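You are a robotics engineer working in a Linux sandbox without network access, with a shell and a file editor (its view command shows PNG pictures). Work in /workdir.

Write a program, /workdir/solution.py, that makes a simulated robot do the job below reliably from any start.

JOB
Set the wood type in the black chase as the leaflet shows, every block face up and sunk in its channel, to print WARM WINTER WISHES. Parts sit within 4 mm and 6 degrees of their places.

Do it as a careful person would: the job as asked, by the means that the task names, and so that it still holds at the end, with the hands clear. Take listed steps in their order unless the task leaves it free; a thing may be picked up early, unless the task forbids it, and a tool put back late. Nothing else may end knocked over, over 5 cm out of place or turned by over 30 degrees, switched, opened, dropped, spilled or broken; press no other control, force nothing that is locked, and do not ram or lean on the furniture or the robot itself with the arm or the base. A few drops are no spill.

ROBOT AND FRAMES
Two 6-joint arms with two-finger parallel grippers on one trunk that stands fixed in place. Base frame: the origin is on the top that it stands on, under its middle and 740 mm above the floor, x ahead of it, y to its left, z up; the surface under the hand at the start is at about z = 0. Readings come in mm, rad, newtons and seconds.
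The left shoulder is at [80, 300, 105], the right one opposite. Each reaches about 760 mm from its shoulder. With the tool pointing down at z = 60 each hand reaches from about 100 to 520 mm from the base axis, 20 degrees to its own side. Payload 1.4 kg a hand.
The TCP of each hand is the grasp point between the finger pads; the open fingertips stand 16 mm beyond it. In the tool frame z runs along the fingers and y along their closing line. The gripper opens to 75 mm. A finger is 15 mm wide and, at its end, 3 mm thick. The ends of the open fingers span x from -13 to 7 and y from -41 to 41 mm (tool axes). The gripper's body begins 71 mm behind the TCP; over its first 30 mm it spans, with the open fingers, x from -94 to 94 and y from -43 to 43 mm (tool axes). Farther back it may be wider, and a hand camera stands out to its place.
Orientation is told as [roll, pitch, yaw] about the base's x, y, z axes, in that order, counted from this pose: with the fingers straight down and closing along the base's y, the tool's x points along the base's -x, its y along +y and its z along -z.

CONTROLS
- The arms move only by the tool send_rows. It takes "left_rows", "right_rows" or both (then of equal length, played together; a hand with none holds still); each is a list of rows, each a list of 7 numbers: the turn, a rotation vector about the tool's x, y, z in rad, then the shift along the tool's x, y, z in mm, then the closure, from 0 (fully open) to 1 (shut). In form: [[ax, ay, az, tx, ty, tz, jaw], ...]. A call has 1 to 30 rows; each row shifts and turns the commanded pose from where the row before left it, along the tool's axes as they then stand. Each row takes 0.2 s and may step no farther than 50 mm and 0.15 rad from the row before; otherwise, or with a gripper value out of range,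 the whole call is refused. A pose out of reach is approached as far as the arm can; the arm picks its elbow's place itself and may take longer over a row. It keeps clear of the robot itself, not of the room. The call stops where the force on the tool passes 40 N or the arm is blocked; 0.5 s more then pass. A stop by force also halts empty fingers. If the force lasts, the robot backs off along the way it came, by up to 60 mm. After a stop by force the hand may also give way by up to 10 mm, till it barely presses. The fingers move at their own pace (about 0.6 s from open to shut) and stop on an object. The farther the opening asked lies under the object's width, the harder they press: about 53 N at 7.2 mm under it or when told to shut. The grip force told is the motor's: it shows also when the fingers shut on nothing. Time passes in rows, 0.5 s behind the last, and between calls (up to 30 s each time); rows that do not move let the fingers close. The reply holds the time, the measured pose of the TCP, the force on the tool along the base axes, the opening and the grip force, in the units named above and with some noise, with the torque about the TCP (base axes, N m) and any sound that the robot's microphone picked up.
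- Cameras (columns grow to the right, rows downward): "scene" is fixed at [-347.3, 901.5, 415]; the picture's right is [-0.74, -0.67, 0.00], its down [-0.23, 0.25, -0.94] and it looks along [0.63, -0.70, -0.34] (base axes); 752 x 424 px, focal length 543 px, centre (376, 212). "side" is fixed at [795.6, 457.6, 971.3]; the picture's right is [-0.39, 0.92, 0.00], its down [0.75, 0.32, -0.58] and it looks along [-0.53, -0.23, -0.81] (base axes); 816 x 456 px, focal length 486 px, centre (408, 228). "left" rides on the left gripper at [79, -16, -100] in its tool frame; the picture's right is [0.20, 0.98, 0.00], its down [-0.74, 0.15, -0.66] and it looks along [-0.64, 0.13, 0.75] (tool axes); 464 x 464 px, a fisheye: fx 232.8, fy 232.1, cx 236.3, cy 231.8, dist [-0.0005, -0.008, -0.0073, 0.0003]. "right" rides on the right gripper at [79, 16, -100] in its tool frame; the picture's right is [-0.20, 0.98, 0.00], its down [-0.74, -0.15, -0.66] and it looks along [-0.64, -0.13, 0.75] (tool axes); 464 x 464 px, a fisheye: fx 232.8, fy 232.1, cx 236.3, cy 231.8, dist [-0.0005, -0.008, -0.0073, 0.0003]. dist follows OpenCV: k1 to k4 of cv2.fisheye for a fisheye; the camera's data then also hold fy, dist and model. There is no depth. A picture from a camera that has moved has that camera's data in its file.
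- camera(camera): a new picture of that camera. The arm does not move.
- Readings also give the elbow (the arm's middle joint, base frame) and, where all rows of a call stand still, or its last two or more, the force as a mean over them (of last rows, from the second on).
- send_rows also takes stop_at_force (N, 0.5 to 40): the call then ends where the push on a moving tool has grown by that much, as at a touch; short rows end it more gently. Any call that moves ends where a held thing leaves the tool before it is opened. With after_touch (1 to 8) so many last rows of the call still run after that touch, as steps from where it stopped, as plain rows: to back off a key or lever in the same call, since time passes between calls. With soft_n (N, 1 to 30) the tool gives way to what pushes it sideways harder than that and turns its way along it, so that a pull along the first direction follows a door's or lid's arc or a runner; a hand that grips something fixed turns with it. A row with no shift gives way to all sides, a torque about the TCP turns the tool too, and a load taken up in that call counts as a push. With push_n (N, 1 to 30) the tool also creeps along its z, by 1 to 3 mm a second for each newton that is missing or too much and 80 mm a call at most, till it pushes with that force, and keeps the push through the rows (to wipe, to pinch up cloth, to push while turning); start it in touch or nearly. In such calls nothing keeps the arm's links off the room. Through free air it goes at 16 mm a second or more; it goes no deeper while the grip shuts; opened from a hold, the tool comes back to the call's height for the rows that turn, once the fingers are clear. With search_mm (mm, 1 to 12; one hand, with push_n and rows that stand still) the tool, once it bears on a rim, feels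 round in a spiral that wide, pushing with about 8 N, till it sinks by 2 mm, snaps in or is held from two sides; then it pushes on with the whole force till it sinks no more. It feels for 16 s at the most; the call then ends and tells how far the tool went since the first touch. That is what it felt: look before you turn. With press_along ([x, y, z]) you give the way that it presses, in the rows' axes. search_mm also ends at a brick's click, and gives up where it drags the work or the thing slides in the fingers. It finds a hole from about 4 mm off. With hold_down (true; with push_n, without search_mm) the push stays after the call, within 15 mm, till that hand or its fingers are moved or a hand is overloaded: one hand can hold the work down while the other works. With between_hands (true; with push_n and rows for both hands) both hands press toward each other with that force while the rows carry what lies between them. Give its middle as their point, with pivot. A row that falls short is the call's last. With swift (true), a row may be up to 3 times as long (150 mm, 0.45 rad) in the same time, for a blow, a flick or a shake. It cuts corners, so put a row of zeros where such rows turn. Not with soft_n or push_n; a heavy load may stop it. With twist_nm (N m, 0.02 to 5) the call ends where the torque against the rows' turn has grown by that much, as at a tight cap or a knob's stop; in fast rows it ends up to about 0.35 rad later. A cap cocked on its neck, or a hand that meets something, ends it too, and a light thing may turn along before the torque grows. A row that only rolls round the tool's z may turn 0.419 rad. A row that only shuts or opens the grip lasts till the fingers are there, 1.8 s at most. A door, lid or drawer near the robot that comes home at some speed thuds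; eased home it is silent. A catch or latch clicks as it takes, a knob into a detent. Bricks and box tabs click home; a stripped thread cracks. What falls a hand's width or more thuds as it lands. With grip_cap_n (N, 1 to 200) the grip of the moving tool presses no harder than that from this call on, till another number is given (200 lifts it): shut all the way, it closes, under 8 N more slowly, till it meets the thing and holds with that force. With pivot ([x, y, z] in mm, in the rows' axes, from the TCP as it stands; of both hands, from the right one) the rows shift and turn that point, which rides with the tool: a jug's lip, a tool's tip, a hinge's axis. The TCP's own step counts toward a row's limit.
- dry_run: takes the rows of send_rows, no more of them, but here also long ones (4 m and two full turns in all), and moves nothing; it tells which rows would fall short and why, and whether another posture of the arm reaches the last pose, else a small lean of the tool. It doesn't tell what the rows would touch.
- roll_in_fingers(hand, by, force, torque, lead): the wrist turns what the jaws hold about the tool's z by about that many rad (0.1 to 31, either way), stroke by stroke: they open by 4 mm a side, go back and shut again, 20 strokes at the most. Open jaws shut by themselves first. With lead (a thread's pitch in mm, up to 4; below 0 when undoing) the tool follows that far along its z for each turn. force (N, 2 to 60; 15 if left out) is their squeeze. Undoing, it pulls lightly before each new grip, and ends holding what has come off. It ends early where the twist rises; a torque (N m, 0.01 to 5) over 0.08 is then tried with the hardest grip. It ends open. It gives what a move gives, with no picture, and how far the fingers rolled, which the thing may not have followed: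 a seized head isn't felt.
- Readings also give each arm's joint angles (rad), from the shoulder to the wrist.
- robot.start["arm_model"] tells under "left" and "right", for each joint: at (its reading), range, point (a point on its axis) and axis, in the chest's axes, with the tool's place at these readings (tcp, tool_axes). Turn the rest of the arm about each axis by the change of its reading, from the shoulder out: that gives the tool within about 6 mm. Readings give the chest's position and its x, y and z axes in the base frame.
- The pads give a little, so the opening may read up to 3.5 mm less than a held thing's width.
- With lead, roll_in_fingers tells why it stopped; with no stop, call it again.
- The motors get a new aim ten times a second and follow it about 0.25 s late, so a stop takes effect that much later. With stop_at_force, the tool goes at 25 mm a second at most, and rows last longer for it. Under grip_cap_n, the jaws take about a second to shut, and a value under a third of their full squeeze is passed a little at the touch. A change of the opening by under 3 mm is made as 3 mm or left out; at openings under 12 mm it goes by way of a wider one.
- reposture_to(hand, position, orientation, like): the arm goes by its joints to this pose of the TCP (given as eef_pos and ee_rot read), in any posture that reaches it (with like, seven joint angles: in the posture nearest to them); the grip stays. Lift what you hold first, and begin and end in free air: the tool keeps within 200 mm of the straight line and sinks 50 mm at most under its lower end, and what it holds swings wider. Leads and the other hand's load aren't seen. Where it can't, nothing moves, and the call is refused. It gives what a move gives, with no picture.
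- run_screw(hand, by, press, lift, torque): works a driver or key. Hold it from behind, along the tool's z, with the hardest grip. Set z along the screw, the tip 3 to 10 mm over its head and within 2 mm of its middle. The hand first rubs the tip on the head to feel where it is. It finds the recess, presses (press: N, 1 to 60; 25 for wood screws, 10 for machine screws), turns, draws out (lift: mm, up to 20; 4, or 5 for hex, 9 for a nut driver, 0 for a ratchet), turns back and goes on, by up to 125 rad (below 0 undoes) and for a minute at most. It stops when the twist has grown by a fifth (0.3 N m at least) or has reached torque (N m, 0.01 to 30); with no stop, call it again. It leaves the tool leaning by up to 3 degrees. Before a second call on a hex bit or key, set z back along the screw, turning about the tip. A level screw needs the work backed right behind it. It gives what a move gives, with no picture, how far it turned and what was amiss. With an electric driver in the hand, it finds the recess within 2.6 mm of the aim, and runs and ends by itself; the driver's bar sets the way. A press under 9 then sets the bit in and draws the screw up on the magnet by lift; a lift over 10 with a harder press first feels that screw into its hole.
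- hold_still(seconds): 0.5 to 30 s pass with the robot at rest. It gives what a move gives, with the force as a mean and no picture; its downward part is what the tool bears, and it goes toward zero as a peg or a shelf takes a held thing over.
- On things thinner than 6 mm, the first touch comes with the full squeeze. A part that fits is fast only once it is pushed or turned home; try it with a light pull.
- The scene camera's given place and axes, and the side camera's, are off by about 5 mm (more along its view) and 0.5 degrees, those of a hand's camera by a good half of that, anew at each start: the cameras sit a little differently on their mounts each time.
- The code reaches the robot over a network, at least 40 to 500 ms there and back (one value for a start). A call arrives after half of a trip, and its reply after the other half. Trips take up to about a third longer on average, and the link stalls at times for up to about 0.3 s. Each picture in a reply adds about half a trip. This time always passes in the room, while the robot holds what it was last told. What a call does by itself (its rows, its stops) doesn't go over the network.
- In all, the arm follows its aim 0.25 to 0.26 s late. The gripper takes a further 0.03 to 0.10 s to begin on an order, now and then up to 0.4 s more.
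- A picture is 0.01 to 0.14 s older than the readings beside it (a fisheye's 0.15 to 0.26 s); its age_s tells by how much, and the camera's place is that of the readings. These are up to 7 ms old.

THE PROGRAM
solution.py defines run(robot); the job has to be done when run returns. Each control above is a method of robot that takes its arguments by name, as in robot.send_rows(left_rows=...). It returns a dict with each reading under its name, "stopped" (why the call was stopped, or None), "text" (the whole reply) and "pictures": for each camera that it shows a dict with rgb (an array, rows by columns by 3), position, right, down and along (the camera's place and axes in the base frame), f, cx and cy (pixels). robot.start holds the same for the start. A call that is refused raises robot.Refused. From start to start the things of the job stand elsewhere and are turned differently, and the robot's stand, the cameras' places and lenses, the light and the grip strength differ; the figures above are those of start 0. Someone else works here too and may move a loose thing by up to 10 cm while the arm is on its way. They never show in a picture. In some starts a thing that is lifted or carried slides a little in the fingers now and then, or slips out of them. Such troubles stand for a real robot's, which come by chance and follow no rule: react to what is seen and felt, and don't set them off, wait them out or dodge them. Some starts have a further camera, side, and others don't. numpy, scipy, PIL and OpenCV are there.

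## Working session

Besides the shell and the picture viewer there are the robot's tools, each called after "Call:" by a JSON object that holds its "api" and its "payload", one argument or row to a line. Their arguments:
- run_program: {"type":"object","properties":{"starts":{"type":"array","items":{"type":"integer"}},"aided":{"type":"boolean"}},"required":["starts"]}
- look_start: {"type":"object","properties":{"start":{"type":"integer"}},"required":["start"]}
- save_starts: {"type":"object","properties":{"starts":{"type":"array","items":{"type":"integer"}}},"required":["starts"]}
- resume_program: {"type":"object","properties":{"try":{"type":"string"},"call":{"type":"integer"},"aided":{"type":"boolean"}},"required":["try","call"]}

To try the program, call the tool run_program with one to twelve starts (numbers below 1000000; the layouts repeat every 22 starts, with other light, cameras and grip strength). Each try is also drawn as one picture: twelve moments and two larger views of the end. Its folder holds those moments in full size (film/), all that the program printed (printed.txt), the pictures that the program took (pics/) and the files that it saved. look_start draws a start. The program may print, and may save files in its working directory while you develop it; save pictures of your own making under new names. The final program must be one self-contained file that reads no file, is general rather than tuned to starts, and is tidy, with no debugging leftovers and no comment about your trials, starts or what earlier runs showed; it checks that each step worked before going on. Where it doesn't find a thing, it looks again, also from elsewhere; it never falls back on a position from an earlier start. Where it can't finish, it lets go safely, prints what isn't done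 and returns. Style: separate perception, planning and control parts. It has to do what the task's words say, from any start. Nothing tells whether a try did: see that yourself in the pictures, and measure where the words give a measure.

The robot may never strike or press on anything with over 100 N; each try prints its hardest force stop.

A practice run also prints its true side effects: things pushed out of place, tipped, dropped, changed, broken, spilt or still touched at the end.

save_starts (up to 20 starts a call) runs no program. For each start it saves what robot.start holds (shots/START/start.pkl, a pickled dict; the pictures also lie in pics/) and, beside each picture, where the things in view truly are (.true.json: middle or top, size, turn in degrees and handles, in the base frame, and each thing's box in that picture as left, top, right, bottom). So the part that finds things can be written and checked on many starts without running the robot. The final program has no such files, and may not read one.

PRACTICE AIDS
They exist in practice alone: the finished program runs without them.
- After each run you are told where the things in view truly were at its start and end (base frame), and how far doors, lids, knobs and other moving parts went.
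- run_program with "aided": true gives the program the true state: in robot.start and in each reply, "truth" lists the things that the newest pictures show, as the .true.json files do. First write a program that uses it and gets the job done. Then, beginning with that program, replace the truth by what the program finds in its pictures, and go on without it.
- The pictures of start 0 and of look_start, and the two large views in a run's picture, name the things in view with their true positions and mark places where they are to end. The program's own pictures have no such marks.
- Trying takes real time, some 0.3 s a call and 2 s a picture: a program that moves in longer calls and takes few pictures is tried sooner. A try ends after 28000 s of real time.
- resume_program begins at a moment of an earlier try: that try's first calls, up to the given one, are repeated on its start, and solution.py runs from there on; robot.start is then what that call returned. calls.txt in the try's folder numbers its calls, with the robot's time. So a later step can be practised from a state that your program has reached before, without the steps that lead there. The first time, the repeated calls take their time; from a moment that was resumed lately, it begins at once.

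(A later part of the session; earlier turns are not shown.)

```bash
cd /workdir; cat src/i_plan.py
```

```text
# ======================================================================================
# Planning
# ======================================================================================

CARRY_HEIGHT = 40.0  # of the lowest point of the fingers and of what they hold
GRIP_HEIGHT = 10.5  # of the fingertips over the foot of a held block
ENTRY_TILT = {False: 0.13, True: 0.24}  # with which a letter, or a border, enters its channel
ROLL = 1.12  # the lean of the hand at which a block that is let go falls onto its next side
WALLS = (1, -1)
BERTH = 9.0  # that a block gives its neighbour on its way down
OVERREACH = 4.5  # by which a block is pushed beyond where it has to meet another
FINGER_OUTLINE = np.vstack([spaced(line, 6) for line in (
    ((7.5, 1.5, 16),) + FINGER_BACK, ((-1, 1.5, 16),) + FINGER_HEEL,
    ((7.5, 0, 16), (8, 0, -20)), ((3, 1.5, 16), (-4, 5, -4), (-16, 14, -36)))])


def finger_outline(opening):
    """Points all over the lower parts of both fingers, in the tool's frame."""
    return np.vstack(finger_points(FINGER_OUTLINE, opening))


@dataclass(eq=False)
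class Grip:
    """A way to take and hold a block. The poses are the tool's, in the block's frame."""
    approach: np.ndarray  # before the fingers shut; they may have to pull the block straight
    hold: np.ndarray
    width: float
    span: float  # the opening at which the fingers first touch
    site: np.ndarray  # the axes of the block as it lies: z up, y from finger to finger
    back: float  # how far the tool has to draw back along itself to be clear of the block
    cost: float
    sets: bool  # whether the block can go into a channel like this


WAYS_UP = np.array([turn(X, k * np.pi / 2) for k in range(4)] + [turn(Y, k * np.pi / 2) for k in (1, 3)]).round()


def grips_on(block):
    return grips_for(block.sort, (block.pose @ WAYS_UP[:4 if block.sort.is_border else 6])[:, 2, Z].argmax())


@cache
def grips_for(sort, way_up):
    """The plain grips, then the awkward ones for blocks at the edge of reach or next to furniture."""
    def at_depth(pose, opening, depth):
        pose = shift(z=height / 2 - depth - carry(pose, finger_outline(opening))[:, Z].min()) @ pose
        return site @ pose, (depth + 6) / -pose[2, Z]

    plain, awkward = [], []
    for crosswise, flip, offset, tilt in product((0,) if sort.is_border else (0, 1), (0, np.pi),
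                                                 (0, 25, -25, 50, -50, 70, -70) if sort.is_border else (0,),
                                                 (0, 0.15, -0.15, 0.33, -0.33, 0.5, -0.5, -0.7)):
        site = WAYS_UP[way_up] @ turn(Z, flip + crosswise * np.pi / 2).round()
        _, width, height = 2 * sort.half @ np.abs(site[:3, :3])
        depth, tool = np.clip(height - GRIP_HEIGHT, 8.5, 14), turn(Y, np.pi + tilt) @ shift(*-PINCH)
        hold, back = at_depth(shift(offset) @ tool, 0, depth)
        cost = 4 * abs(tilt) + (offset / 40) ** 2 + 0.2 * crosswise
        sets = not (way_up or crosswise) and abs(tilt) < (0.4 if sort.is_border else 0.2) and abs(offset) < 60
        plain.append(Grip(hold, hold, width, width, site, back, cost, sets))
        for lean, skew in product((0, 0.17, -0.17, 0.33, -0.33), (0,) if sort.is_border else (0, 0.4, -0.4)):
            span = width / np.cos(skew) + 14 * abs(skew) + 10 * abs(lean)
            approach, back = at_depth(shift(offset) @ turn(Z, skew) @ turn(X, lean) @ tool, span + 12,
                                      min(height - 3.5, depth + abs(lean) * (span + 12) / 2))
            if lean or skew:
                awkward.append(Grip(approach, hold, width, span, site, back, cost + 2 + 9 * abs(lean) + 2 * abs(skew), False))
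    return plain, awkward


def rolls_for(grip):
    """Leans at which a held block may be put down, each with its cost. Leaning, it comes to rest a quarter turn on."""
    _, across, up = grip.site[2, :3]
    if up > 0.5:
        return [(0, 0)]
    return [(0, 12)] + [(way * ROLL, 0) for way in (1, -1) if up < -0.5 or way * across > 0.5]


@dataclass
class Transfer:
    """One pick and place: into a slot, or onto the table for a new grip."""
    block: Thing
    side: str
    grip: Grip
    goal: np.ndarray  # of the block
    cost: float
    slot: Slot = None
    hold: np.ndarray = None  # as it has turned out, while the block is in the fingers

    @property
    def load(self):
        return None if self.hold is None else (self.block.sort, inv(self.hold))


class Body:
    """The room that an arm takes up."""

    def __init__(self, model):
        self.model = model
        self.hand = np.array(HAND_BALLS, float) * (1, model.chain.side, 1, 1)
        self.links = {joint: np.array(balls, float) for joint, balls in LINK_BALLS.items()}
        self.posts = np.array(POSTS, float)

    def end_balls(self, load=None, finger=FINGER_BALLS):
        """The hand's balls with the fingers' and those of a load, which is a sort and its pose in the tool's frame."""
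        finger = np.array(finger, float)
        fingers = [np.c_[points, finger[:, 3]] for points in finger_points(finger[:, :3], FULL_OPENING * 0.9)]
        if load:
            sort, pose = load
            points = carry(pose, spaced(np.outer((-1, 1), (max(sort.half[X] - 10, 1), 0, 0)), 20))
            fingers.append(np.insert(points, 3, sort.half[Y] + 4, 1))
        return np.vstack([self.hand] + fingers)

    def balls(self, joints, load=None):
        """Centres and radii; those of the upper arm come first, those of the hand last."""
        frames = self.model.chain.frames(joints + self.model.offsets)
        parts = [(frames[joint], balls) for joint, balls in self.links.items()] + [(frames[-1], self.end_balls(load))]
        return (np.concatenate([carry(self.model.base @ frame, balls[:, :3]) for frame, balls in parts], -2),
                np.concatenate([balls[:, 3] for _, balls in parts]))

    def clearance(self, joints, boxes, others=np.empty((0, 4)), load=None, floor=TYPE_HEIGHT):
        """Least distance from the boxes and from other balls, and of the hand from a floor and the robot itself."""
        centres, radii = self.balls(joints, load)
        upper, hand = len(self.links[1]), sum(map(len, self.links.values()))
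        gaps = [(box_distance(centres[..., 2:, :], *box) - radii[2:]).min(-1) for box in boxes]
        gaps.append((centres[..., hand:hand + len(self.hand), Z] - self.hand[:, 3]).min(-1) - floor)
        gaps.append(ball_gap(centres, radii, others[:, :3], others[:, 3]))
        gaps.append(ball_gap(centres[..., upper:, :], radii[upper:], self.posts[:, :3], self.posts[:, 3]))
        gaps.append(ball_gap(centres[..., hand:, :], radii[hand:], centres[..., :upper, :], radii[:upper]))
        return np.min(gaps, 0)

    def shyness(self, joints):
        """About how far the hand lies beyond where the robot stops it for fear of its own body; negative before that."""
        frames = self.model.chain.frames(joints)
        guard = self.end_balls(finger=FINGER_BALLS + [(8, 25, 16, 0)])
        centres, radii = carry(frames[-1], guard[:, :3]), guard[:, 3] + 4
        radii[:len(self.hand)] += np.where(self.hand[:, X] < 0, 11, -13)
        gaps = [(box_distance(centres, *box) - radii).min(-1) for box in FOOT_BOXES]
        gaps.append(ball_gap(centres, radii, self.posts[:, :3], self.posts[:, 3]))
        gaps.append(ball_gap(centres, radii, carry(frames[1], self.links[1][:, :3]), self.links[1][:, 3] + 4))
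        return -np.min(gaps, 0)


def ball_gap(centres, radii, other_centres, other_radii):
    """Least distance between two sets of balls; the first, or both, may come in many postures."""
    if other_centres.ndim == 2:
        distances = cdist(centres.reshape(-1, 3), other_centres).reshape(centres.shape[:-1] + other_radii.shape)
    else:
        distances = norm(centres[..., None, :] - other_centres[..., None, :, :], axis=-1)
    distances -= radii[:, None] + other_radii
    return distances.min((-1, -2), initial=np.inf)


def strain(model, joints):
    """Cost of postures: it grows toward the joints' limits and the stretched elbow, and is infinite beyond."""
    slack = model.slack(joints)
    nearness = np.clip(1 - slack / (0.35, 0.35, 0.45, 0.35, 0.35, 0.35), 0, 1)
    return np.where(slack.min(-1) > 0.045, nearness ** 2 @ (1, 1, 4, 1, 1, 1), np.inf)


def lowest(tools, load=None, opening=50):
    """Height of the lowest point of the fingers and the load."""
    points = np.vstack(finger_points([(7.5, 0, 16), (-1, 0, 16)], opening))
    if load:
        points = np.vstack([points, carry(load[1], load[0].corners)])
    return carry(tools, points)[..., Z].min(-1)


def raised(tools, load=None, height=CARRY_HEIGHT, opening=50):
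    return shift(z=np.maximum(height - lowest(tools, load, opening), 0)) @ tools


class Planner:
    """Postures, routes and grips for one arm at a time, while the other rests."""

    MARGIN = 8.0

    def __init__(self, arms, bench):
        self.arms, self.bench = arms, bench
        self.models = {side: arm.model for side, arm in arms.items()}
        self.bodies = {side: Body(model) for side, model in self.models.items()}
        self.stations = {side: self.upright_postures(side, (85,), (0,)) for side in arms}
        self.lookouts = {side: self.upright_postures(side, (110, 155), (0, 0.4)) for side in arms}
        self.resting = {side: arm.joints for side, arm in arms.items()}  # where each arm waits for the other
        self.failures = Counter()  # by side and grip, for the slot in hand

    def upright_postures(self, side, heights, leans):
        chain = self.models[side].chain
        azimuth, radius, roll, height, lean = (values.ravel() for values in np.meshgrid(
            np.arange(-1.8, 1.81, 0.2), np.arange(190, 541, 50), np.linspace(-1.8, 1.8, 7), heights, leans))
        tools = (shift(*chain.root[:2]) @ turn(Z, azimuth) @ shift(radius, 0, height) @ turn(Y, np.pi - lean)
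                 @ turn(Z, roll) @ shift(Chain.TOOL[0, 3]))
        joints = chain.joints(tools)
        joints = joints[(strain(self.models[side], joints) < 1.2) & (tools[:, 0, 3] > 20)]
        return joints[in_batches(self.bodies[side].shyness, joints) < -20]

    def clearance(self, side, joints, load=None, other_rests=True):
        """Least distance from anything; the other arm is taken to be at its rest, or else where it is."""
        other = OTHER[side]
        centres, radii = self.bodies[other].balls(self.resting[other] if other_rests else self.arms[other].joints)
        others = np.c_[centres, radii + 20]
        return in_batches(lambda some: self.bodies[side].clearance(some, self.bench.furniture, others, load), joints)

    def barred(self, side, joints, radius):
        """Whether the hand is near a pose that the robot has refused it."""
        marks = [(0, 0, 0), (-90, 0, -80), (0, 60, -80)]
        points = carry(self.models[side].chain.tool(joints), marks)
        gaps = [norm(points - carry(pose, marks), axis=-1).max(-1) for pose in self.arms[side].barred]
        return np.min(gaps + [np.full(joints.shape[:-1], np.inf)], 0) < radius

    def least_cost(self, side, tools):
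        return strain(self.models[side], self.models[side].joints(tools))

    def posture_cost(self, side, tools):
        """Cost of these poses of the tool; infinite where they are out of reach or touch something."""
        joints = self.models[side].joints(tools)
        cost = strain(self.models[side], joints)
        able = np.isfinite(cost)
        gap, shyness = self.clearance(side, joints[able]), self.bodies[side].shyness(joints[able])
        free = (gap > self.MARGIN / 2) & (shyness < 15) & ~self.barred(side, joints[able], 14)
        cost[able] += np.where(free, np.clip(1 - gap / 25, 0, 1) * 2 + np.maximum(1 + shyness / 20, 0) ** 2 * 4, np.inf)
        return cost

    # ---- Routes ----

    def leg(self, side, start, end, load):
        """The straight way in the joints, lifted where it would sag, or None if something is in the way."""
        model = self.models[side]
        path = np.linspace(start, end, int(np.abs(end - start).max() / 0.05) + 2)
        tools = model.tool(path)
        path = model.joints(raised(tools, load, min(1.5 * CARRY_HEIGHT, *lowest(tools[[0, -1]], load))))
        if not ((path > Chain.LOW) & (path < Chain.HIGH)).all():
            return None
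        gaps = np.stack([self.clearance(side, path, load, False), -self.bodies[side].shyness(path)], 1)
        away = np.abs(path[:, None] - path[[0, -1]]).max(-1)
        needed = np.minimum((gaps[[0, -1]] - 2 + 20 * away[..., None]).min(1), 2 * self.MARGIN)
        barred = self.barred(side, path, np.clip(100 * away.min(1), 0, 30))
        return path if (gaps >= needed).all() and not barred.any() else None

    def route(self, side, start, end, load=None):
        """Joint angles along a free way, or None. Legs are tried from station to station, the most promising first."""
        @cache
        def leg(first, second):
            return self.leg(side, stops[first], stops[second], load)

        stops = np.array([start, end])
        if leg(0, 1) is not None:
            return leg(0, 1)
        stations = self.stations[side]
        stops = np.vstack([stops, stations[self.clearance(side, stations, load, False) > 2 * self.MARGIN]])
        lengths = cdist(*[stops * (1, 1, 1, 1, 1, 0.4)] * 2) + 0.1
        queue, reached = [(0, 0, (0,))], {}
        while queue and 1 not in reached:
            _, length, way = heappop(queue)
            last = way[-1]
            if last not in reached and (last == 0 or leg(*way[-2:]) is not None):
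                reached[last] = way
                for stop in {1, *np.argsort(lengths[last])[:25 if last else 150]} - reached.keys():
                    onward = length + lengths[last, stop]
                    heappush(queue, (onward + 1.5 * lengths[stop, 1], onward, (*way, stop)))
        legs, way = [], reached.get(1, ())
        while len(way) > 1:
            farthest = next(i for i in range(len(way) - 1, 0, -1) if leg(way[0], way[i]) is not None)
            legs.append(leg(way[0], way[farthest]))
            way = way[farthest:]
        return np.vstack(legs) if legs else None

    def rests(self, side):
        """Postures in which an arm is out of the other's way, the best first."""
        stations, model = self.stations[side], self.models[side]
        gap = self.bodies[side].clearance(stations, self.bench.furniture)
        centres, _ = self.bodies[side].balls(stations)
        inward = (-centres[..., Y] * model.chain.side).max(-1)
        reach = norm(model.tool(stations)[:, :2, 3] - model.chain.root[:2], axis=1)
        cost = np.maximum(inward, -280) / 40 + reach / 100 + 0.5 * np.abs(stations[:, [0, 5]]).sum(1)
        return stations[gap > 22][np.argsort(cost[gap > 22])]

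    # ---- Where to look from ----

    def prospects(self, side, points, slant=STEEP):
        """The free lookouts of an arm, and which of the points each shows well."""
        model, lookouts = self.models[side], self.lookouts[side]
        lookouts = lookouts[self.clearance(side, lookouts) > 3 * self.MARGIN]
        clear = model.clear_of_hand(FULL_OPENING)
        return lookouts, well_seen(model.camera(lookouts), model.lens, clear, points, slant, self.bench.furniture)

    # ---- Grips and transfers ----

    def reach_for(self, block, grip):
        """Cost, pose (kept off the chase) and opening with which the fingers go round a block; None if they have no room."""
        tool, top = block.pose @ grip.approach, carry(block.pose, block.sort.corners)[:, Z].max()
        boxes = [other.box for other in self.bench.blocks
                 if other is not block and box_distance(tool[:3, 3], *other.box) < 90]
        reaches = []
        for spare in (18, 12, 8):
            shut, points = (carry(tool, finger_outline(opening)) for opening in (grip.span, grip.span + spare))
            floor = np.maximum(self.bench.floor(shut), self.bench.floor(points)) + (-0.5 if block.fallen else 1.5)
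            lift = (np.maximum(floor, 2) - points[:, Z]).max(initial=0)
            points[:, Z] += lift
            deep_enough = top - points[:, Z].min() > (3 if block.fallen else 5)
            if deep_enough and all(box_distance(points, *box).min() > 2 for box in boxes):
                reaches.append(((18 - spare) / 10 + lift / 3, shift(z=lift) @ tool, min(grip.span + spare, FULL_OPENING)))
        return min(reaches, key=lambda reach: reach[0], default=None)

    def site_costs(self, side, tools):
        """Cost of going down to these poses of the tool and up again."""
        return self.posture_cost(side, np.stack([tools, shift(z=CARRY_HEIGHT) @ tools])).max(0)

    def rolling_costs(self, side, block, tools):
        """Likewise for a leaning hand, which comes down lower than the blocks stand."""
        boxes = [other.box for other in self.bench.blocks if other is not block] + [self.bench.chase_box]
        joints = self.models[side].joints(np.stack([tools, tools @ shift(z=-25)]))
        cost = self.site_costs(side, shift(z=TYPE_HEIGHT + 10) @ tools) + strain(self.models[side], joints).max(0)
        able = np.isfinite(cost)
        gap = self.bodies[side].clearance(joints[:, able], boxes + self.bench.furniture, floor=-3).min(0)
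        cost[able] += np.where(gap > 6, np.clip(1 - gap / 15, 0, 1) * 2, np.inf)
        return cost

    def pick_options(self, block):
        """Cost, side and grip of the best ways to take a block."""
        options = []
        for grips in grips_on(block):
            for side in self.models:
                costs = self.site_costs(side, block.pose @ np.array([grip.approach for grip in grips]))
                costs += [grip.cost + 3 * self.failures[side, grip] for grip in grips]
                for i in np.argsort(costs)[:min(30, np.isfinite(costs).sum())]:
                    reach = self.reach_for(block, grips[i])
                    options += [(costs[i] + reach[0], side, grips[i])] if reach else []
            if any(cost < 6 for cost, _, _ in options):
                break
        return sorted(options, key=lambda option: option[0])

    def entry_costs(self, side, slot, turned, hold):
        """Cost of entering a slot with the block tilted toward either wall."""
        poses = [[entry_pose(slot, turned, wall, 0, slot.spread, foot, ENTRY_TILT[slot.sort.is_border], 0)
                  for foot in (-4, 15)] for wall in WALLS]
        return self.posture_cost(side, self.bench.chase.pose @ np.array(poses) @ hold).max(1)

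    def set_options(self, slot):
        """Cost, side, grip and the block's pose of each way to fill a slot."""
        options = []
        turns = (False, True) if slot.sort.name in EITHER_WAY_UP else (False,)
        for side, grip, turned in product(self.models, grips_for(slot.sort, 0)[0], turns):
            pose = self.bench.chase.pose @ slot.pose() @ turn(Z, np.pi * turned)
            cost = self.site_costs(side, pose @ grip.hold) if grip.sets else np.inf
            if np.isfinite(cost):
                cost += self.entry_costs(side, slot, turned, grip.hold).min() / 2 + grip.cost
                options += [(cost, side, grip, pose)] if np.isfinite(cost) else []
        return sorted(options, key=lambda option: option[0])

    def free_spots(self, block):
        """Poses on the bare table with room round them for this block and the fingers."""
        bench, sort = self.bench, block.sort
        known = bench.bare | (box_distance(bench.cells, *block.box) < 25)
        poses = (shift(*bench.cells[known, :2].T, TYPE_HEIGHT / 2)[:, None] @ turn(Z, np.radians(np.arange(0, 360, 15))))
        poses = poses.reshape(-1, 4, 4)
        spine = carry(poses, spaced(np.outer((-1, 1), (max(sort.half[X] - 15, 1), 0, 0)), 20))
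        boxes = [other.box for other in bench.blocks if other is not block] + [bench.chase_box] + bench.furniture
        room = np.min([box_distance(spine, *box).min(-1) for box in boxes], 0) - sort.half[Y]
        unknown = cKDTree(bench.cells[~known, :2]).query(spine[..., :2])[0].min(-1)
        good = (room > 20) & (unknown > Bench.CELL * 0.7) & (spine[..., X].min(-1) > 60)
        return poses[good], np.clip(1 - room[good] / 45, 0, 1) * 2

    def regrip(self, block, picks, sets):
        """The best transfer to a spot from which the block can be taken for its slot, or None."""
        spots, crowding = self.free_spots(block)
        crowding = crowding + norm((spots - self.bench.chase.pose)[:, :2, 3], axis=1) / 400
        best = None
        for (pick_cost, side, grip), (set_cost, next_side, next_grip, _) in product(picks, sets):
            base = pick_cost + set_cost + 3 + 0.5 * (side != next_side)
            rough = crowding + self.least_cost(side, spots @ grip.hold) + self.least_cost(next_side, spots @ next_grip.hold)
            order = np.argsort(rough)[:300]
            order = order[base + rough[order] < (best.cost if best else np.inf)]
            if len(order):
                costs = (base + crowding[order] + self.site_costs(side, spots[order] @ grip.hold)
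                         + self.site_costs(next_side, spots[order] @ next_grip.hold))
                if costs.min() < (best.cost if best else np.inf):
                    best = Transfer(block, side, grip, spots[order[costs.argmin()]], costs.min())
        return best

    def aside(self, block, picks):
        """The best transfer of a block to a free spot near it, rolled on toward face up if need be, or None."""
        spots, crowding = self.free_spots(block)
        rough, best = crowding + norm((spots - block.pose)[:, :2, 3], axis=1) / 200, None
        for pick_cost, side, grip in picks:
            for lean, lean_cost in rolls_for(grip):
                lying = turn(X, lean) @ inv(grip.site)
                goals = spots @ shift(z=-TYPE_HEIGHT / 2 - carry(lying, block.sort.corners)[:, Z].min()) @ lying
                costs = pick_cost + lean_cost + rough
                bound = costs + self.least_cost(side, goals @ grip.hold)
                order = np.argsort(bound)[:min(800, (bound < (best.cost if best else np.inf)).sum())]
                if len(order):
                    tools = goals[order] @ grip.hold
                    costs = costs[order] + (self.rolling_costs(side, block, tools) if lean else self.site_costs(side, tools))
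                    if costs.min() < (best.cost if best else np.inf):
                        best = Transfer(block, side, grip, goals[order[costs.argmin()]], costs.min())
        return best

    def next_transfer(self, slot):
        """The first transfer of the best way to fill a slot with one of the known blocks, or None."""
        sets, transfers, strays = self.set_options(slot), [], self.bench.strays
        if strays and (len(strays) > 1 or strays[0].fallen or strays[0].sort is not slot.sort):
            asides = (self.aside(block, self.pick_options(block)[:24]) for block in strays[::-1])
            return next(filter(None, asides), None)
        for block in strays or self.bench.loose:
            if block.sure and block.sort is slot.sort:
                picks = self.pick_options(block)
                direct = [Transfer(block, side, grip, pose, pick_cost + set_cost, slot)
                          for (pick_cost, side, grip), (set_cost, set_side, set_grip, pose) in product(picks, sets)
                          if side == set_side and grip is set_grip]
                if min((transfer.cost for transfer in direct), default=np.inf) > 4:
                    direct.append(self.regrip(block, best_of_each_side(picks), best_of_each_side(sets)))
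                transfers += filter(None, direct)
        return min(transfers, key=lambda transfer: transfer.cost, default=None)


def best_of_each_side(options, count=3):
    return [option for side in OTHER for option in [option for option in options if option[1] == side][:count]]


def entry_pose(slot, turned, wall, across, along, foot, tilt, pitch):
    """A block's pose in the chase's frame on its way into a channel.

    It is tilted toward one wall (+1 or -1, along x) and pitched toward the -y end. Its lowest corner lies so far
    across, toward that wall, from where it is to end, and so high above the chase's top.
    """
    half = slot.sort.half
    return (shift(slot.x + wall * (half[Y] + across), along - half[X], foot) @ turn(X, pitch) @ turn(Y, wall * tilt)
            @ shift(-wall * half[Y], half[X], half[Z]) @ turn(Z, np.pi * turned - np.pi / 2))


def entry_moves(slot, beside):
    """The ways over the channel, down to it, into it and along it, as across, along, foot, tilt, pitch.

    The free stretch of the channel begins at beside. The block dips its lower edge into the channel, slides to the
    wall and straightens along it, so that it finds its way although the arm is less exact than the channel's play.
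    A block that fills its channel first feels for the -y end, or for its neighbour there. One that is narrower
    than the fingers stops short of its neighbour, and is pushed up to it by the next.
    """
    tilt, start, snug = ENTRY_TILT[slot.sort.is_border], beside + slot.sort.half[X] + BERTH, slot.packed - OVERREACH
    pitch, along = 0.04 * slot.sort.is_border, snug + 1.5 if slot.closes_line else start
    over = [(-4, start, 22, tilt / 2, pitch), (-4, start, 17, tilt, pitch), (-4, start, 15, tilt, pitch)]
    down = [(-4, start, foot, tilt, pitch) for foot in (9, 4, 2)]
    dip = [(-4, start, foot, tilt, pitch) for foot in (-2, -5, -5) if slot.sort.is_border]
    foot = -5 if slot.sort.is_border else 2
    dip += [(-4, y, foot, tilt, pitch) for y in np.r_[np.linspace(start, along, 4)[1:], along] if slot.closes_line]
    dip.append((-4, along, min(foot, -2), tilt, pitch / 2))
    sink = [(across, along, foot, tilt * part, 0) for across, foot, part in (
        (-4, -5, 1), (-4, -6, 1), (-4, -6, 1), (0, -6, 1), (3.5, -6, 1), (3.5, -6, 1), (3.5, -6, 0.6), (3.5, -6, 0.3),
        (3.5, -6, 0), (2.5, -7.5, 0), (1.5, -8.5, 0), (0, -9, 0))]
    if slot.closes_line:
        ends = [slot.spread]
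    elif slot.sort.width < 20:
        ends = [max(start - 3, slot.packed + 5)]
    else:
        ends = [*np.linspace(along, snug, 4)[1:], snug, slot.packed - 1]
    return over, down, dip + sink, [(0, end, -9, 0, 0) for end in ends]
```

```bash
cd /workdir; cat src/k_job.py
```

```text
# ======================================================================================
# The job
# ======================================================================================

IN_HAND = (5, 0.8, 4, 0.02, 0.15, 0.02)  # leeway for a held block
SLIPS_IN_HAND = ([(along, 0, 0, 0, 0, 0) for along in (4, -4, 8, -8)] + [(0, 0, down, 0, 0, 0) for down in (-4, -8)]
                 + [(0, 0, -2, 0, angle, 0) for angle in (0.1, -0.1, 0.25, -0.25, 0.5, -0.5)])
EMPTY = 9.0  # fingers that shut farther hold nothing
CROSSWISE = [1, 0, 2, 4, 3, 5]  # reorders these for a block that is held by its ends


class Survey:
    """Moves one arm at a time about the bench, and finds what lies on it."""

    def __init__(self, robot):
        self.arms = {side: Arm(robot, side) for side in OTHER}
        self.models = {side: arm.model for side, arm in self.arms.items()}
        self.views = [arm.model.view(robot.start["pictures"][side], arm.opening) for side, arm in self.arms.items()]
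        self.bench = self.planner = self.active = None

    def begin(self):
        first = self.find_chase()
        self.active = OTHER[first]
        for side in (first, OTHER[first]):
            self.get_to_know(self.call_on(side))
            self.search_with(side, 60)
        self.search()
        self.bench.end_survey()
        self.views.clear()

    def find_chase(self):
        """Swing a hand toward the middle, away from what stands at the sides, and turn it till the chase shows."""
        for arm in self.arms.values():
            arm.anchor()
        for arm in sorted(self.arms.values(), key=lambda arm: abs(arm.joints[0])):
            start = arm.joints
            for swing, roll in ((0.45, 0), (0.8, 0), (0.7, 0.7), (0.6, -0.7), (0.1, 0)):
                goal = np.r_[-swing * arm.chain.side, start[1:5], roll * arm.chain.side]
                with suppress(Blocked):
                    arm.travel(np.linspace(arm.joints, goal, 20))
                found = search_chase(self.keep(arm.look()))
                if found:
                    self.bench = Bench(found)
                    self.calibrate()
                    self.planner = Planner(self.arms, self.bench)
                    return arm.side
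        raise Setback("the chase cannot be found")

    def calibrate(self):
        bench = self.bench
        calibrate(self.models, [bench.chase] + [block for block in bench.blocks if block.sure and block.sightings])
        for view in self.views:
            view.pose = self.models[view.side].camera(view.joints)
        bench.furnish()

    def get_to_know(self, arm):
        """Measure an arm's errors on the chase and on its own fingers, and the leaflet's place."""
        bench, first = self.bench, len(self.views)
        marks = carry(bench.chase.pose, np.stack(np.meshgrid(*[np.linspace(-100, 100, 7)] * 2, 0), -1).reshape(-1, 3))
        lookouts, seen = self.planner.prospects(arm.side, marks, 1.6)
        promise = seen.mean(1) / norm(arm.model.camera(lookouts)[:, :3, 3] - bench.chase.pose[:3, 3], axis=1) ** 0.5
        count = 0
        for _ in range(9):
            lookout = lookouts[(promise / (8 + norm(lookouts - arm.joints, axis=1))).argmax()]
            promise *= np.minimum(norm(lookouts - lookout, axis=1) / 1.6, 1)
            found = self.go_to(arm, lookout) and search_chase(self.keep(arm.look()))
            if found:
                if len(bench.chase.sightings) == 1 and bench.chase.sightings[0].share < min(0.6, found.share):
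                    bench.chase.pose, bench.chase.sightings = levelled(found.pose, CHASE_TOP), []
                bench.chase.sightings.append(found)
                self.calibrate()
                count += 1
            own = [view for view in self.views if view.side == arm.side]
            arm.model.fingers = sight_fingers(own, arm.model.told_mount) if count >= 4 else None
            if arm.model.fingers:
                break
        self.calibrate()
        if bench.leaflet is None:
            bench.leaflet = search_leaflet(self.views, bench.chase.pose)
            bench.furnish()
        for view in self.views[first:]:
            self.study(view)

    def keep(self, view):
        if self.bench is None or self.bench.surveying:
            self.views.append(view)
        return view

    def search_with(self, side, least_gain, slant=STEEP):
        """Look with one arm where most is left to be seen, while that is worth it and blocks are missing."""
        lookouts, seen = self.planner.prospects(side, self.bench.cells, slant)
        while self.bench.wanting():
            gain = seen @ self.bench.doubt
            if gain.max(initial=0) < least_gain:
                return
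            arm = self.call_on(side)
            best = (gain / (3 + norm(lookouts - arm.joints, axis=1))).argmax()
            seen[norm(lookouts - lookouts[best], axis=1) < 0.3] = False
            if self.go_to(arm, lookouts[best]):
                self.study(self.keep(arm.look()))

    def study(self, view):
        self.bench.study(view)
        if self.bench.surveying:
            self.calibrate()

    def search(self):
        for least_gain, slant in ((10, STEEP), (3, STEEP), (2, 1.15)):
            for side in (self.active, OTHER[self.active]):
                if self.bench.wanting():
                    self.search_with(side, least_gain, slant)

    def search_again(self):
        """Look for what has gone missing: where it was lost, round there, on the chase, and at last everywhere."""
        bench = self.bench
        for widen in (None, None, bench.suspect_chase, bench.forget_table, None):
            if widen and bench.wanting():
                widen()
            while bench.wanting() and bench.clues.any():
                self.hunt(bench.cells[bench.clues.argmax()])
            self.search()
        if bench.wanting() or not bench.missing():
            bench.searched, bench.clues[:] = True, 0

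    def hunt(self, place):
        """Look at a place from all round for a missing block, and once more if that lies off to the side."""
        bench, places, block = self.bench, [place], None
        reach = 70 if SORTS["="] in bench.missing() else 40
        while len(places) < 3 and bench.missing():
            views = []
            for view in self.views_of(places[-1] + [(0, 0, 0), (reach, 0, 0), (-reach, 0, 0), (0, reach, 0), (0, -reach, 0)], 4):
                bench.study(view)
                if not bench.missing():
                    return
                views.append(view)
            block = bench.find_fallen(views, places[-1]) if len(views) > 1 else None
            if block is None or norm((block.pose[:3, 3] - places[-1])[:2]) < 35:
                break
            places.append(block.pose[:3, 3])
        if block:
            bench.admit(block)
        for place in places:
            bench.clues[bench.near(place, 70)] = 0

    def views_of(self, points, count, sides=None, from_here=False):
        """Pictures of these points, one after another, each from a new direction."""
        if from_here:
            yield self.arms[self.active].look()
        taken = []
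        for side in sides or (self.active, OTHER[self.active]):
            lookouts, seen = self.planner.prospects(side, points, 1.2)
            rays = self.models[side].camera(lookouts)[:, :3, 3] - points.mean(0)
            costs = norm(rays, axis=1) + norm(rays[:, :2], axis=1) / 2 - 500 * seen.mean(1)
            costs[seen.mean(1) < 0.5] = np.inf
            rays /= norm(rays, axis=1, keepdims=True)
            for _ in range(count + 4):
                alike = (rays @ np.reshape(taken, (-1, 3)).T).max(1, initial=0)
                totals = costs + 900 * alike + 30 * norm(lookouts - self.arms[side].joints, axis=1)
                if len(taken) == count or not np.isfinite(totals[alike < 0.96]).any():
                    break
                best = np.where(alike < 0.96, totals, np.inf).argmin()
                costs[norm(lookouts - lookouts[best], axis=1) < 0.4] = np.inf
                if self.go_to(self.call_on(side), lookouts[best]):
                    taken.append(rays[best])
                    yield self.arms[side].look()

    def call_on(self, side):
        """Put the other arm to rest, and give this one."""
        if self.active != side:
            self.rest(self.arms[self.active])
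            self.active = side
        return self.arms[side]

    def rest(self, arm):
        rests = self.planner.rests(arm.side)
        while len(rests) and not self.go_to(arm, rests[0]):
            rests = rests[norm(rests[:, :3] - rests[0, :3], axis=1) > 0.3]
        self.planner.resting[arm.side] = arm.joints

    def go_to(self, arm, joints, load=None):
        """Travel to a posture; False if there is no free way."""
        for _ in range(4):
            path = self.planner.route(arm.side, arm.joints, joints, load)
            if path is None:
                break
            with suppress(Blocked):
                arm.travel(path)
                return True
        return False


class Compositor(Survey):
    """Sets the form, block by block, and checks each."""

    TRIES = 20  # transfers for one slot

    def set_form(self):
        tries = Counter()
        while True:
            slot = next((slot for slot in self.bench.slots if slot.block is None), None)
            if slot is None:
                if self.proof():
                    return
            elif tries[slot] >= self.TRIES:
                raise Setback(f"the {slot.name} could not be set")
            else:
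                tries[slot] += self.work_on(slot)

    def work_on(self, slot):
        """Take one step toward filling a slot; gives how much of a try that was."""
        bench, transfer = self.bench, None
        try:
            if bench.wanting() and not bench.searched:
                self.search_again()
            transfer = self.planner.next_transfer(slot)
            if transfer is None:
                self.look_anew()
                return 4
            self.carry_out(transfer)
            if slot.block:
                self.planner.failures.clear()
            if slot.block and slot.closes_line and slot.before and slot.slack > 3:
                self.justify([other for other in bench.slots if other.x == slot.x])
        except Setback as setback:
            print(f"{slot.name}: {setback}; trying again")
            self.recover(transfer)
            if isinstance(setback, Jammed) and slot.before:
                self.reinspect(slot.before)
            return 0.25 if isinstance(setback, Blocked) else 1
        return 1

    def look_anew(self):
        """No way is seen to go on: measure the strays again, or else look over the table afresh."""
        for block in self.bench.strays:
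            self.bench.lose(block)
        if not self.bench.missing():
            self.bench.forget_table()
        self.search_again()

    def carry_out(self, transfer):
        arm = self.call_on(transfer.side)
        if transfer.block.fallen or self.locate(arm, transfer.block, transfer.grip):
            self.pick_up(arm, transfer)
            if transfer.slot:
                self.insert(arm, transfer)
                self.inspect(transfer.slot, transfer.block)
            else:
                self.put_down(arm, transfer)

    def recover(self, transfer):
        """After a setback: get the hand clear and empty, with no block dropped."""
        arm = self.arms[self.active]
        if transfer:
            self.planner.failures[transfer.side, transfer.grip] += 1
        for attempt in range(6):
            try:
                if transfer and transfer.load and arm.opening < EMPTY:
                    transfer.block.pose, transfer.hold = arm.tool @ transfer.load[1], None
                    transfer.block.fallen = True
                load = transfer and transfer.load
                if not load and arm.closure == 1 and arm.opening > EMPTY:
                    arm.set_opening(arm.opening + 12)
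                arm.glide(raised(arm.tool, load, CARRY_HEIGHT * (1 if load else 2)), touches=True)
                arm.anchor()
                if load and arm.opening > EMPTY:
                    (self.set_aside if attempt < 4 else self.let_go)(arm, transfer)
                elif load:
                    continue
                if transfer and transfer.block.fallen and transfer.block in self.bench.blocks:
                    self.bench.lose(transfer.block)
                return arm.set_opening(FULL_OPENING)
            except Setback as setback:
                print(f"While clearing the hand: {setback}")
        raise Setback("the hand cannot be cleared")

    def set_aside(self, arm, transfer):
        transfer.block.pose = arm.tool @ inv(transfer.hold)
        aside = self.planner.aside(transfer.block, [(0, arm.side, replace(transfer.grip, hold=transfer.hold))])
        if aside is None:
            raise Setback("there is no free spot for the block")
        transfer.goal = aside.goal
        self.put_down(arm, transfer)

    def let_go(self, arm, transfer):
        """Lower the held block onto whatever is under it."""
        block, bench = transfer.block, self.bench
        outline = carry(arm.tool @ inv(transfer.hold), block.sort.edges) * (1, 1, 0)
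        under = [pose[2, 3] + half[Z] for pose, half in [bench.chase_box] + [other.box for other in bench.blocks if other is not block]
                 if box_distance(outline, pose, half * (1, 1, 9)).min() < 0]
        arm.glide(shift(z=max(under, default=0) - lowest(arm.tool, transfer.load)) @ arm.tool, touches=True)
        block.pose, block.fallen, transfer.hold = arm.tool @ inv(transfer.hold), True, None
        self.release(arm, transfer.grip)

    def hover(self, arm, tool, load=None):
        if not self.go_to(arm, arm.model.joints(raised(tool, load), nearest=True), load):
            raise Blocked("no free way leads there")

    # ---- Taking a block ----

    def locate(self, arm, block, grip):
        """Go over a block and measure it; False if it is not where it was."""
        bench, expected, model = self.bench, block.pose, arm.model
        camera = raised(expected @ grip.approach) @ model.mount
        top = carry(expected, [(0, 0, TYPE_HEIGHT / 2)])
        arm.set_opening(FULL_OPENING)
        view = None
        if not well_seen(camera, model.lens, model.clear_of_hand(FULL_OPENING), top)[0]:
            view = next(self.views_of(top, 1, [arm.side]), None)
        if view is None:
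            self.hover(arm, expected @ grip.approach)
            view = arm.look()
        if bench.over_chase(top[0], 8):
            found = sight_loosely(view, block.sort, expected, IN_CHASE, SLIPS_IN_CHASE)
            block.pose = found.pose if found else expected
        else:
            found, _ = verify_block(view, block.sort, expected)
            block.pose = levelled(found.pose, found.pose[2, 3]) if found else expected
        if not found:
            bench.lose(block)
        bench.study(view, found and block)
        return found and norm(to_step(inv(expected) @ block.pose) / (8, 8, 8, 0.2, 0.2, 0.12)) < 1

    def take_hold(self, arm, block, grip):
        """Lower the fingers round a block and shut them; gives the tool's pose in the block's frame."""
        reach = self.planner.reach_for(block, grip)
        if reach is None:
            raise Blocked("there is no room for the fingers")
        _, tool, opening = reach
        poised, top = tool @ shift(z=-grip.back), carry(block.pose, block.sort.corners)[:, Z].max()
        if norm((arm.tool - poised)[:3, 3]) > 28 or block.fallen:
            self.hover(arm, shift(z=12) @ poised)
        arm.set_opening(opening)
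        arm.glide(poised)
        if norm(arm.settle(poised, 3, 4, free=True)) > 5:
            raise Setback("the hand does not come to rest over the block")
        arm.glide(tool, touches=block.fallen or self.bench.over_chase(tool[:3, 3]))
        miss = arm.settle(tool, 2)
        if norm(miss[:2]) > 4 or miss[Z] > np.clip(top - lowest(tool) - 6.5, 2, 6):
            raise Setback("the fingers did not get down beside the block")
        arm.set_opening(0)
        self.check_hold(arm, grip)
        return grip.hold @ shift(*(inv(block.pose @ grip.approach) @ arm.tool)[:3, 3] * (1, 0, 1))

    def pick_up(self, arm, transfer):
        transfer.hold = self.take_hold(arm, transfer.block, transfer.grip)
        arm.glide(raised(arm.tool, transfer.load), rest=0)
        self.check_hold(arm, transfer.grip)

    @staticmethod
    def check_hold(arm, grip):
        if not -4.5 < arm.opening - grip.width < 2:
            raise Setback("the block is not in the fingers")

    def bring(self, arm, transfer):
        """Carry the block over its goal and measure how it sits in the fingers; gives the picture, and whether it could."""
        block = transfer.block
        self.hover(arm, transfer.goal @ transfer.hold, transfer.load)
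        self.check_hold(arm, transfer.grip)
        view = arm.look()
        tool, axes = arm.model.tool(view.joints), np.s_[:] if transfer.grip.width == block.sort.depth else CROSSWISE
        expected = tool @ inv(transfer.hold)
        found = sight_loosely(replace(view, clear=arm.model.clear_of_hand(arm.opening, True)), block.sort, expected,
                              np.array(IN_HAND)[axes], np.array(SLIPS_IN_HAND)[:, axes])
        seen = found is not None and (found.misfit < GOOD_FIT or norm(to_step(inv(expected) @ found.pose)[3:]) < 0.15)
        if seen:
            transfer.hold = inv(halfway_in_depth(found, expected)) @ tool
        block.pose = tool @ inv(transfer.hold)
        return view, seen

    # ---- Putting it down ----

    def put_down(self, arm, transfer):
        bench, block = self.bench, transfer.block
        if block.fallen:
            self.hover(arm, transfer.goal @ transfer.hold, transfer.load)
            self.check_hold(arm, transfer.grip)
        else:
            bench.study(self.bring(arm, transfer)[0], block)
        outline = carry(transfer.goal, block.sort.edges)
        if any(box_distance(outline, *other.box).min() < 8 for other in bench.blocks if other is not block):
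            raise Setback("the spot for the block is taken")
        tool, doubt = transfer.goal @ transfer.hold, 2 * block.fallen
        arm.glide(shift(z=3 + doubt) @ tool)
        arm.glide(shift(z=-0.5 - doubt) @ tool, touches=True)
        block.pose, transfer.hold = levelled(arm.tool @ inv(transfer.hold), TYPE_HEIGHT / 2), None
        self.release(arm, transfer.grip)
        if block.fallen:
            bench.lose(block)

    @staticmethod
    def release(arm, grip):
        arm.set_opening(grip.width + 12)
        drawn_back = arm.tool @ shift(z=-np.array([4, 12, 20]))
        arm.move([*drawn_back, blend(drawn_back[-1], raised(drawn_back[-1]), 0.6), raised(drawn_back[-1])], rest=0, touches=True)
        arm.set_opening(FULL_OPENING)

    def insert(self, arm, transfer):
        bench, slot, block = self.bench, transfer.slot, transfer.block
        turned = (inv(bench.chase.pose) @ transfer.goal)[1, X] > 0
        for attempt in range(3):
            view, seen = self.bring(arm, transfer)
            if not seen:
                raise Setback("the block in the fingers cannot be made out")
            chase = bench.measure_chase(view, block)
            goal, transfer.goal = transfer.goal, bench.chase.pose @ slot.pose() @ turn(Z, np.pi * turned)
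            costs = self.planner.entry_costs(arm.side, slot, turned, transfer.hold)
            if not np.isfinite(costs).any():
                raise Setback("the block cannot be set as it is held")
            if norm((goal - transfer.goal)[:3, 3]) > 10:
                continue
            wall = WALLS[costs.argmin() if attempt != 1 or np.isinf(costs).any() else 1 - costs.argmin()]
            beside = -slot.channel_end
            if slot.before:
                beside = (inv(bench.chase.pose) @ slot.before.block.pose)[1, 3] + slot.before.sort.half[X]
            over, down, enter, close_up = (
                raised(np.array([chase @ entry_pose(slot, turned, wall, *move) @ transfer.hold for move in moves]),
                       height=chase[2, 3] + 1, opening=arm.opening + 6) for moves in entry_moves(slot, beside))
            arm.move(over)
            arm.settle(over[-1], 2, free=True)
            arm.move(down, touches=True)
            if arm.miss(down[-1], 4.5)[Z] < 4.5:
                arm.move(enter, touches=True)
                depth = chase[2, 3] - lowest(enter[-1], transfer.load)
                if arm.miss(enter[-1], 0.55 * depth)[Z] < 0.55 * depth:
                    arm.move(close_up, touches=True)
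                    place = inv(chase) @ arm.tool @ inv(transfer.hold)
                    block.pose = bench.chase.pose @ slot.pose(max(place[1, 3], slot.packed)) @ turn(Z, np.pi * turned)
                    transfer.hold = None
                    return self.release(arm, transfer.grip)
            arm.glide(raised(arm.tool, transfer.load), touches=True)
        raise Jammed("the block does not go in")

    # ---- Checking and finishing ----

    def inspect(self, slot, block):
        """Look whether the block sits in its slot; if it does not seem to, look from elsewhere too."""
        bench, seen = self.bench, False
        for view in self.views_of(block.pose[None, :3, 3], 2, from_here=True):
            if bench.measure_in_chase(view, block, bench.measure_chase(view)):
                if slot.holds(inv(bench.chase.pose) @ block.pose):
                    slot.block = block
                    return bench.seat(slot)
                if seen:
                    break
                seen = True
        if not seen:
            bench.lose(block)
        raise Setback("the block does not sit in its place")

    def reinspect(self, slot):
        block, slot.block = slot.block, None
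        with suppress(Setback):
            self.inspect(slot, block)

    def justify(self, line):
        """Share out a line's slack: slide its second half to the far end."""
        slot = line[len(line) // 2]
        for _, side, grip in [option for option in self.planner.pick_options(slot.block) if option[2].sets][:3]:
            try:
                arm = self.call_on(side)
                self.hover(arm, slot.block.pose @ grip.approach)
                view = arm.look()
                self.bench.measure_in_chase(view, slot.block, self.bench.measure_chase(view))
                self.bench.seat(slot)
                self.take_hold(arm, slot.block, grip)
                start, along = arm.tool, self.bench.chase.pose[:3, Y]
                pushes = slot.slack + np.array([-2, 0, OVERREACH, OVERREACH, 1])
                arm.move([shift(*along * push) @ start for push in pushes], touches=True)
                self.release(arm, grip)
                for other in line[len(line) // 2:]:
                    self.bench.seat(other, other.packed + other.slack)
                return
            except Setback as setback:
                print(f"Spacing the line: {setback}; trying again")
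                self.recover(None)

    def proof(self):
        """Look over the whole form; a block that does not sit right is to be set anew, with the rest of its line."""
        bench, unproven = self.bench, list(self.bench.slots)
        for slot in bench.slots:
            if slot in unproven:
                line = [other.block.pose[:3, 3] for other in unproven if other.x == slot.x]
                for view in self.views_of(np.array(line[:3]), 3):
                    chase = bench.measure_chase(view)
                    for other in unproven[:]:
                        top = carry(other.block.pose, [(0, 0, TYPE_HEIGHT / 2)])
                        if (well_seen(view.pose, view.lens, view.clear, top, 1.15)[0]
                                and bench.measure_in_chase(view, other.block, chase)
                                and other.holds(inv(bench.chase.pose) @ other.block.pose, 1.7)):
                            bench.seat(other)
                            unproven.remove(other)
                    if slot not in unproven:
                        break
        for slot in bench.slots:
            if slot in unproven or (slot.before and slot.before.block is None):
                slot.block = None
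        return not unproven

    def stand_clear(self):
        with suppress(Setback):
            self.rest(self.arms[self.active])


def run(robot):
    compositor = Compositor(robot)
    try:
        compositor.begin()
        compositor.set_form()
        print("The form is set.")
    except Setback as setback:
        slots = compositor.bench.slots if compositor.bench else []
        print(f"Not done: {setback}. Still open: {', '.join(slot.name for slot in slots if not slot.block) or 'all'}.")
    if compositor.planner:
        compositor.stand_clear()
```

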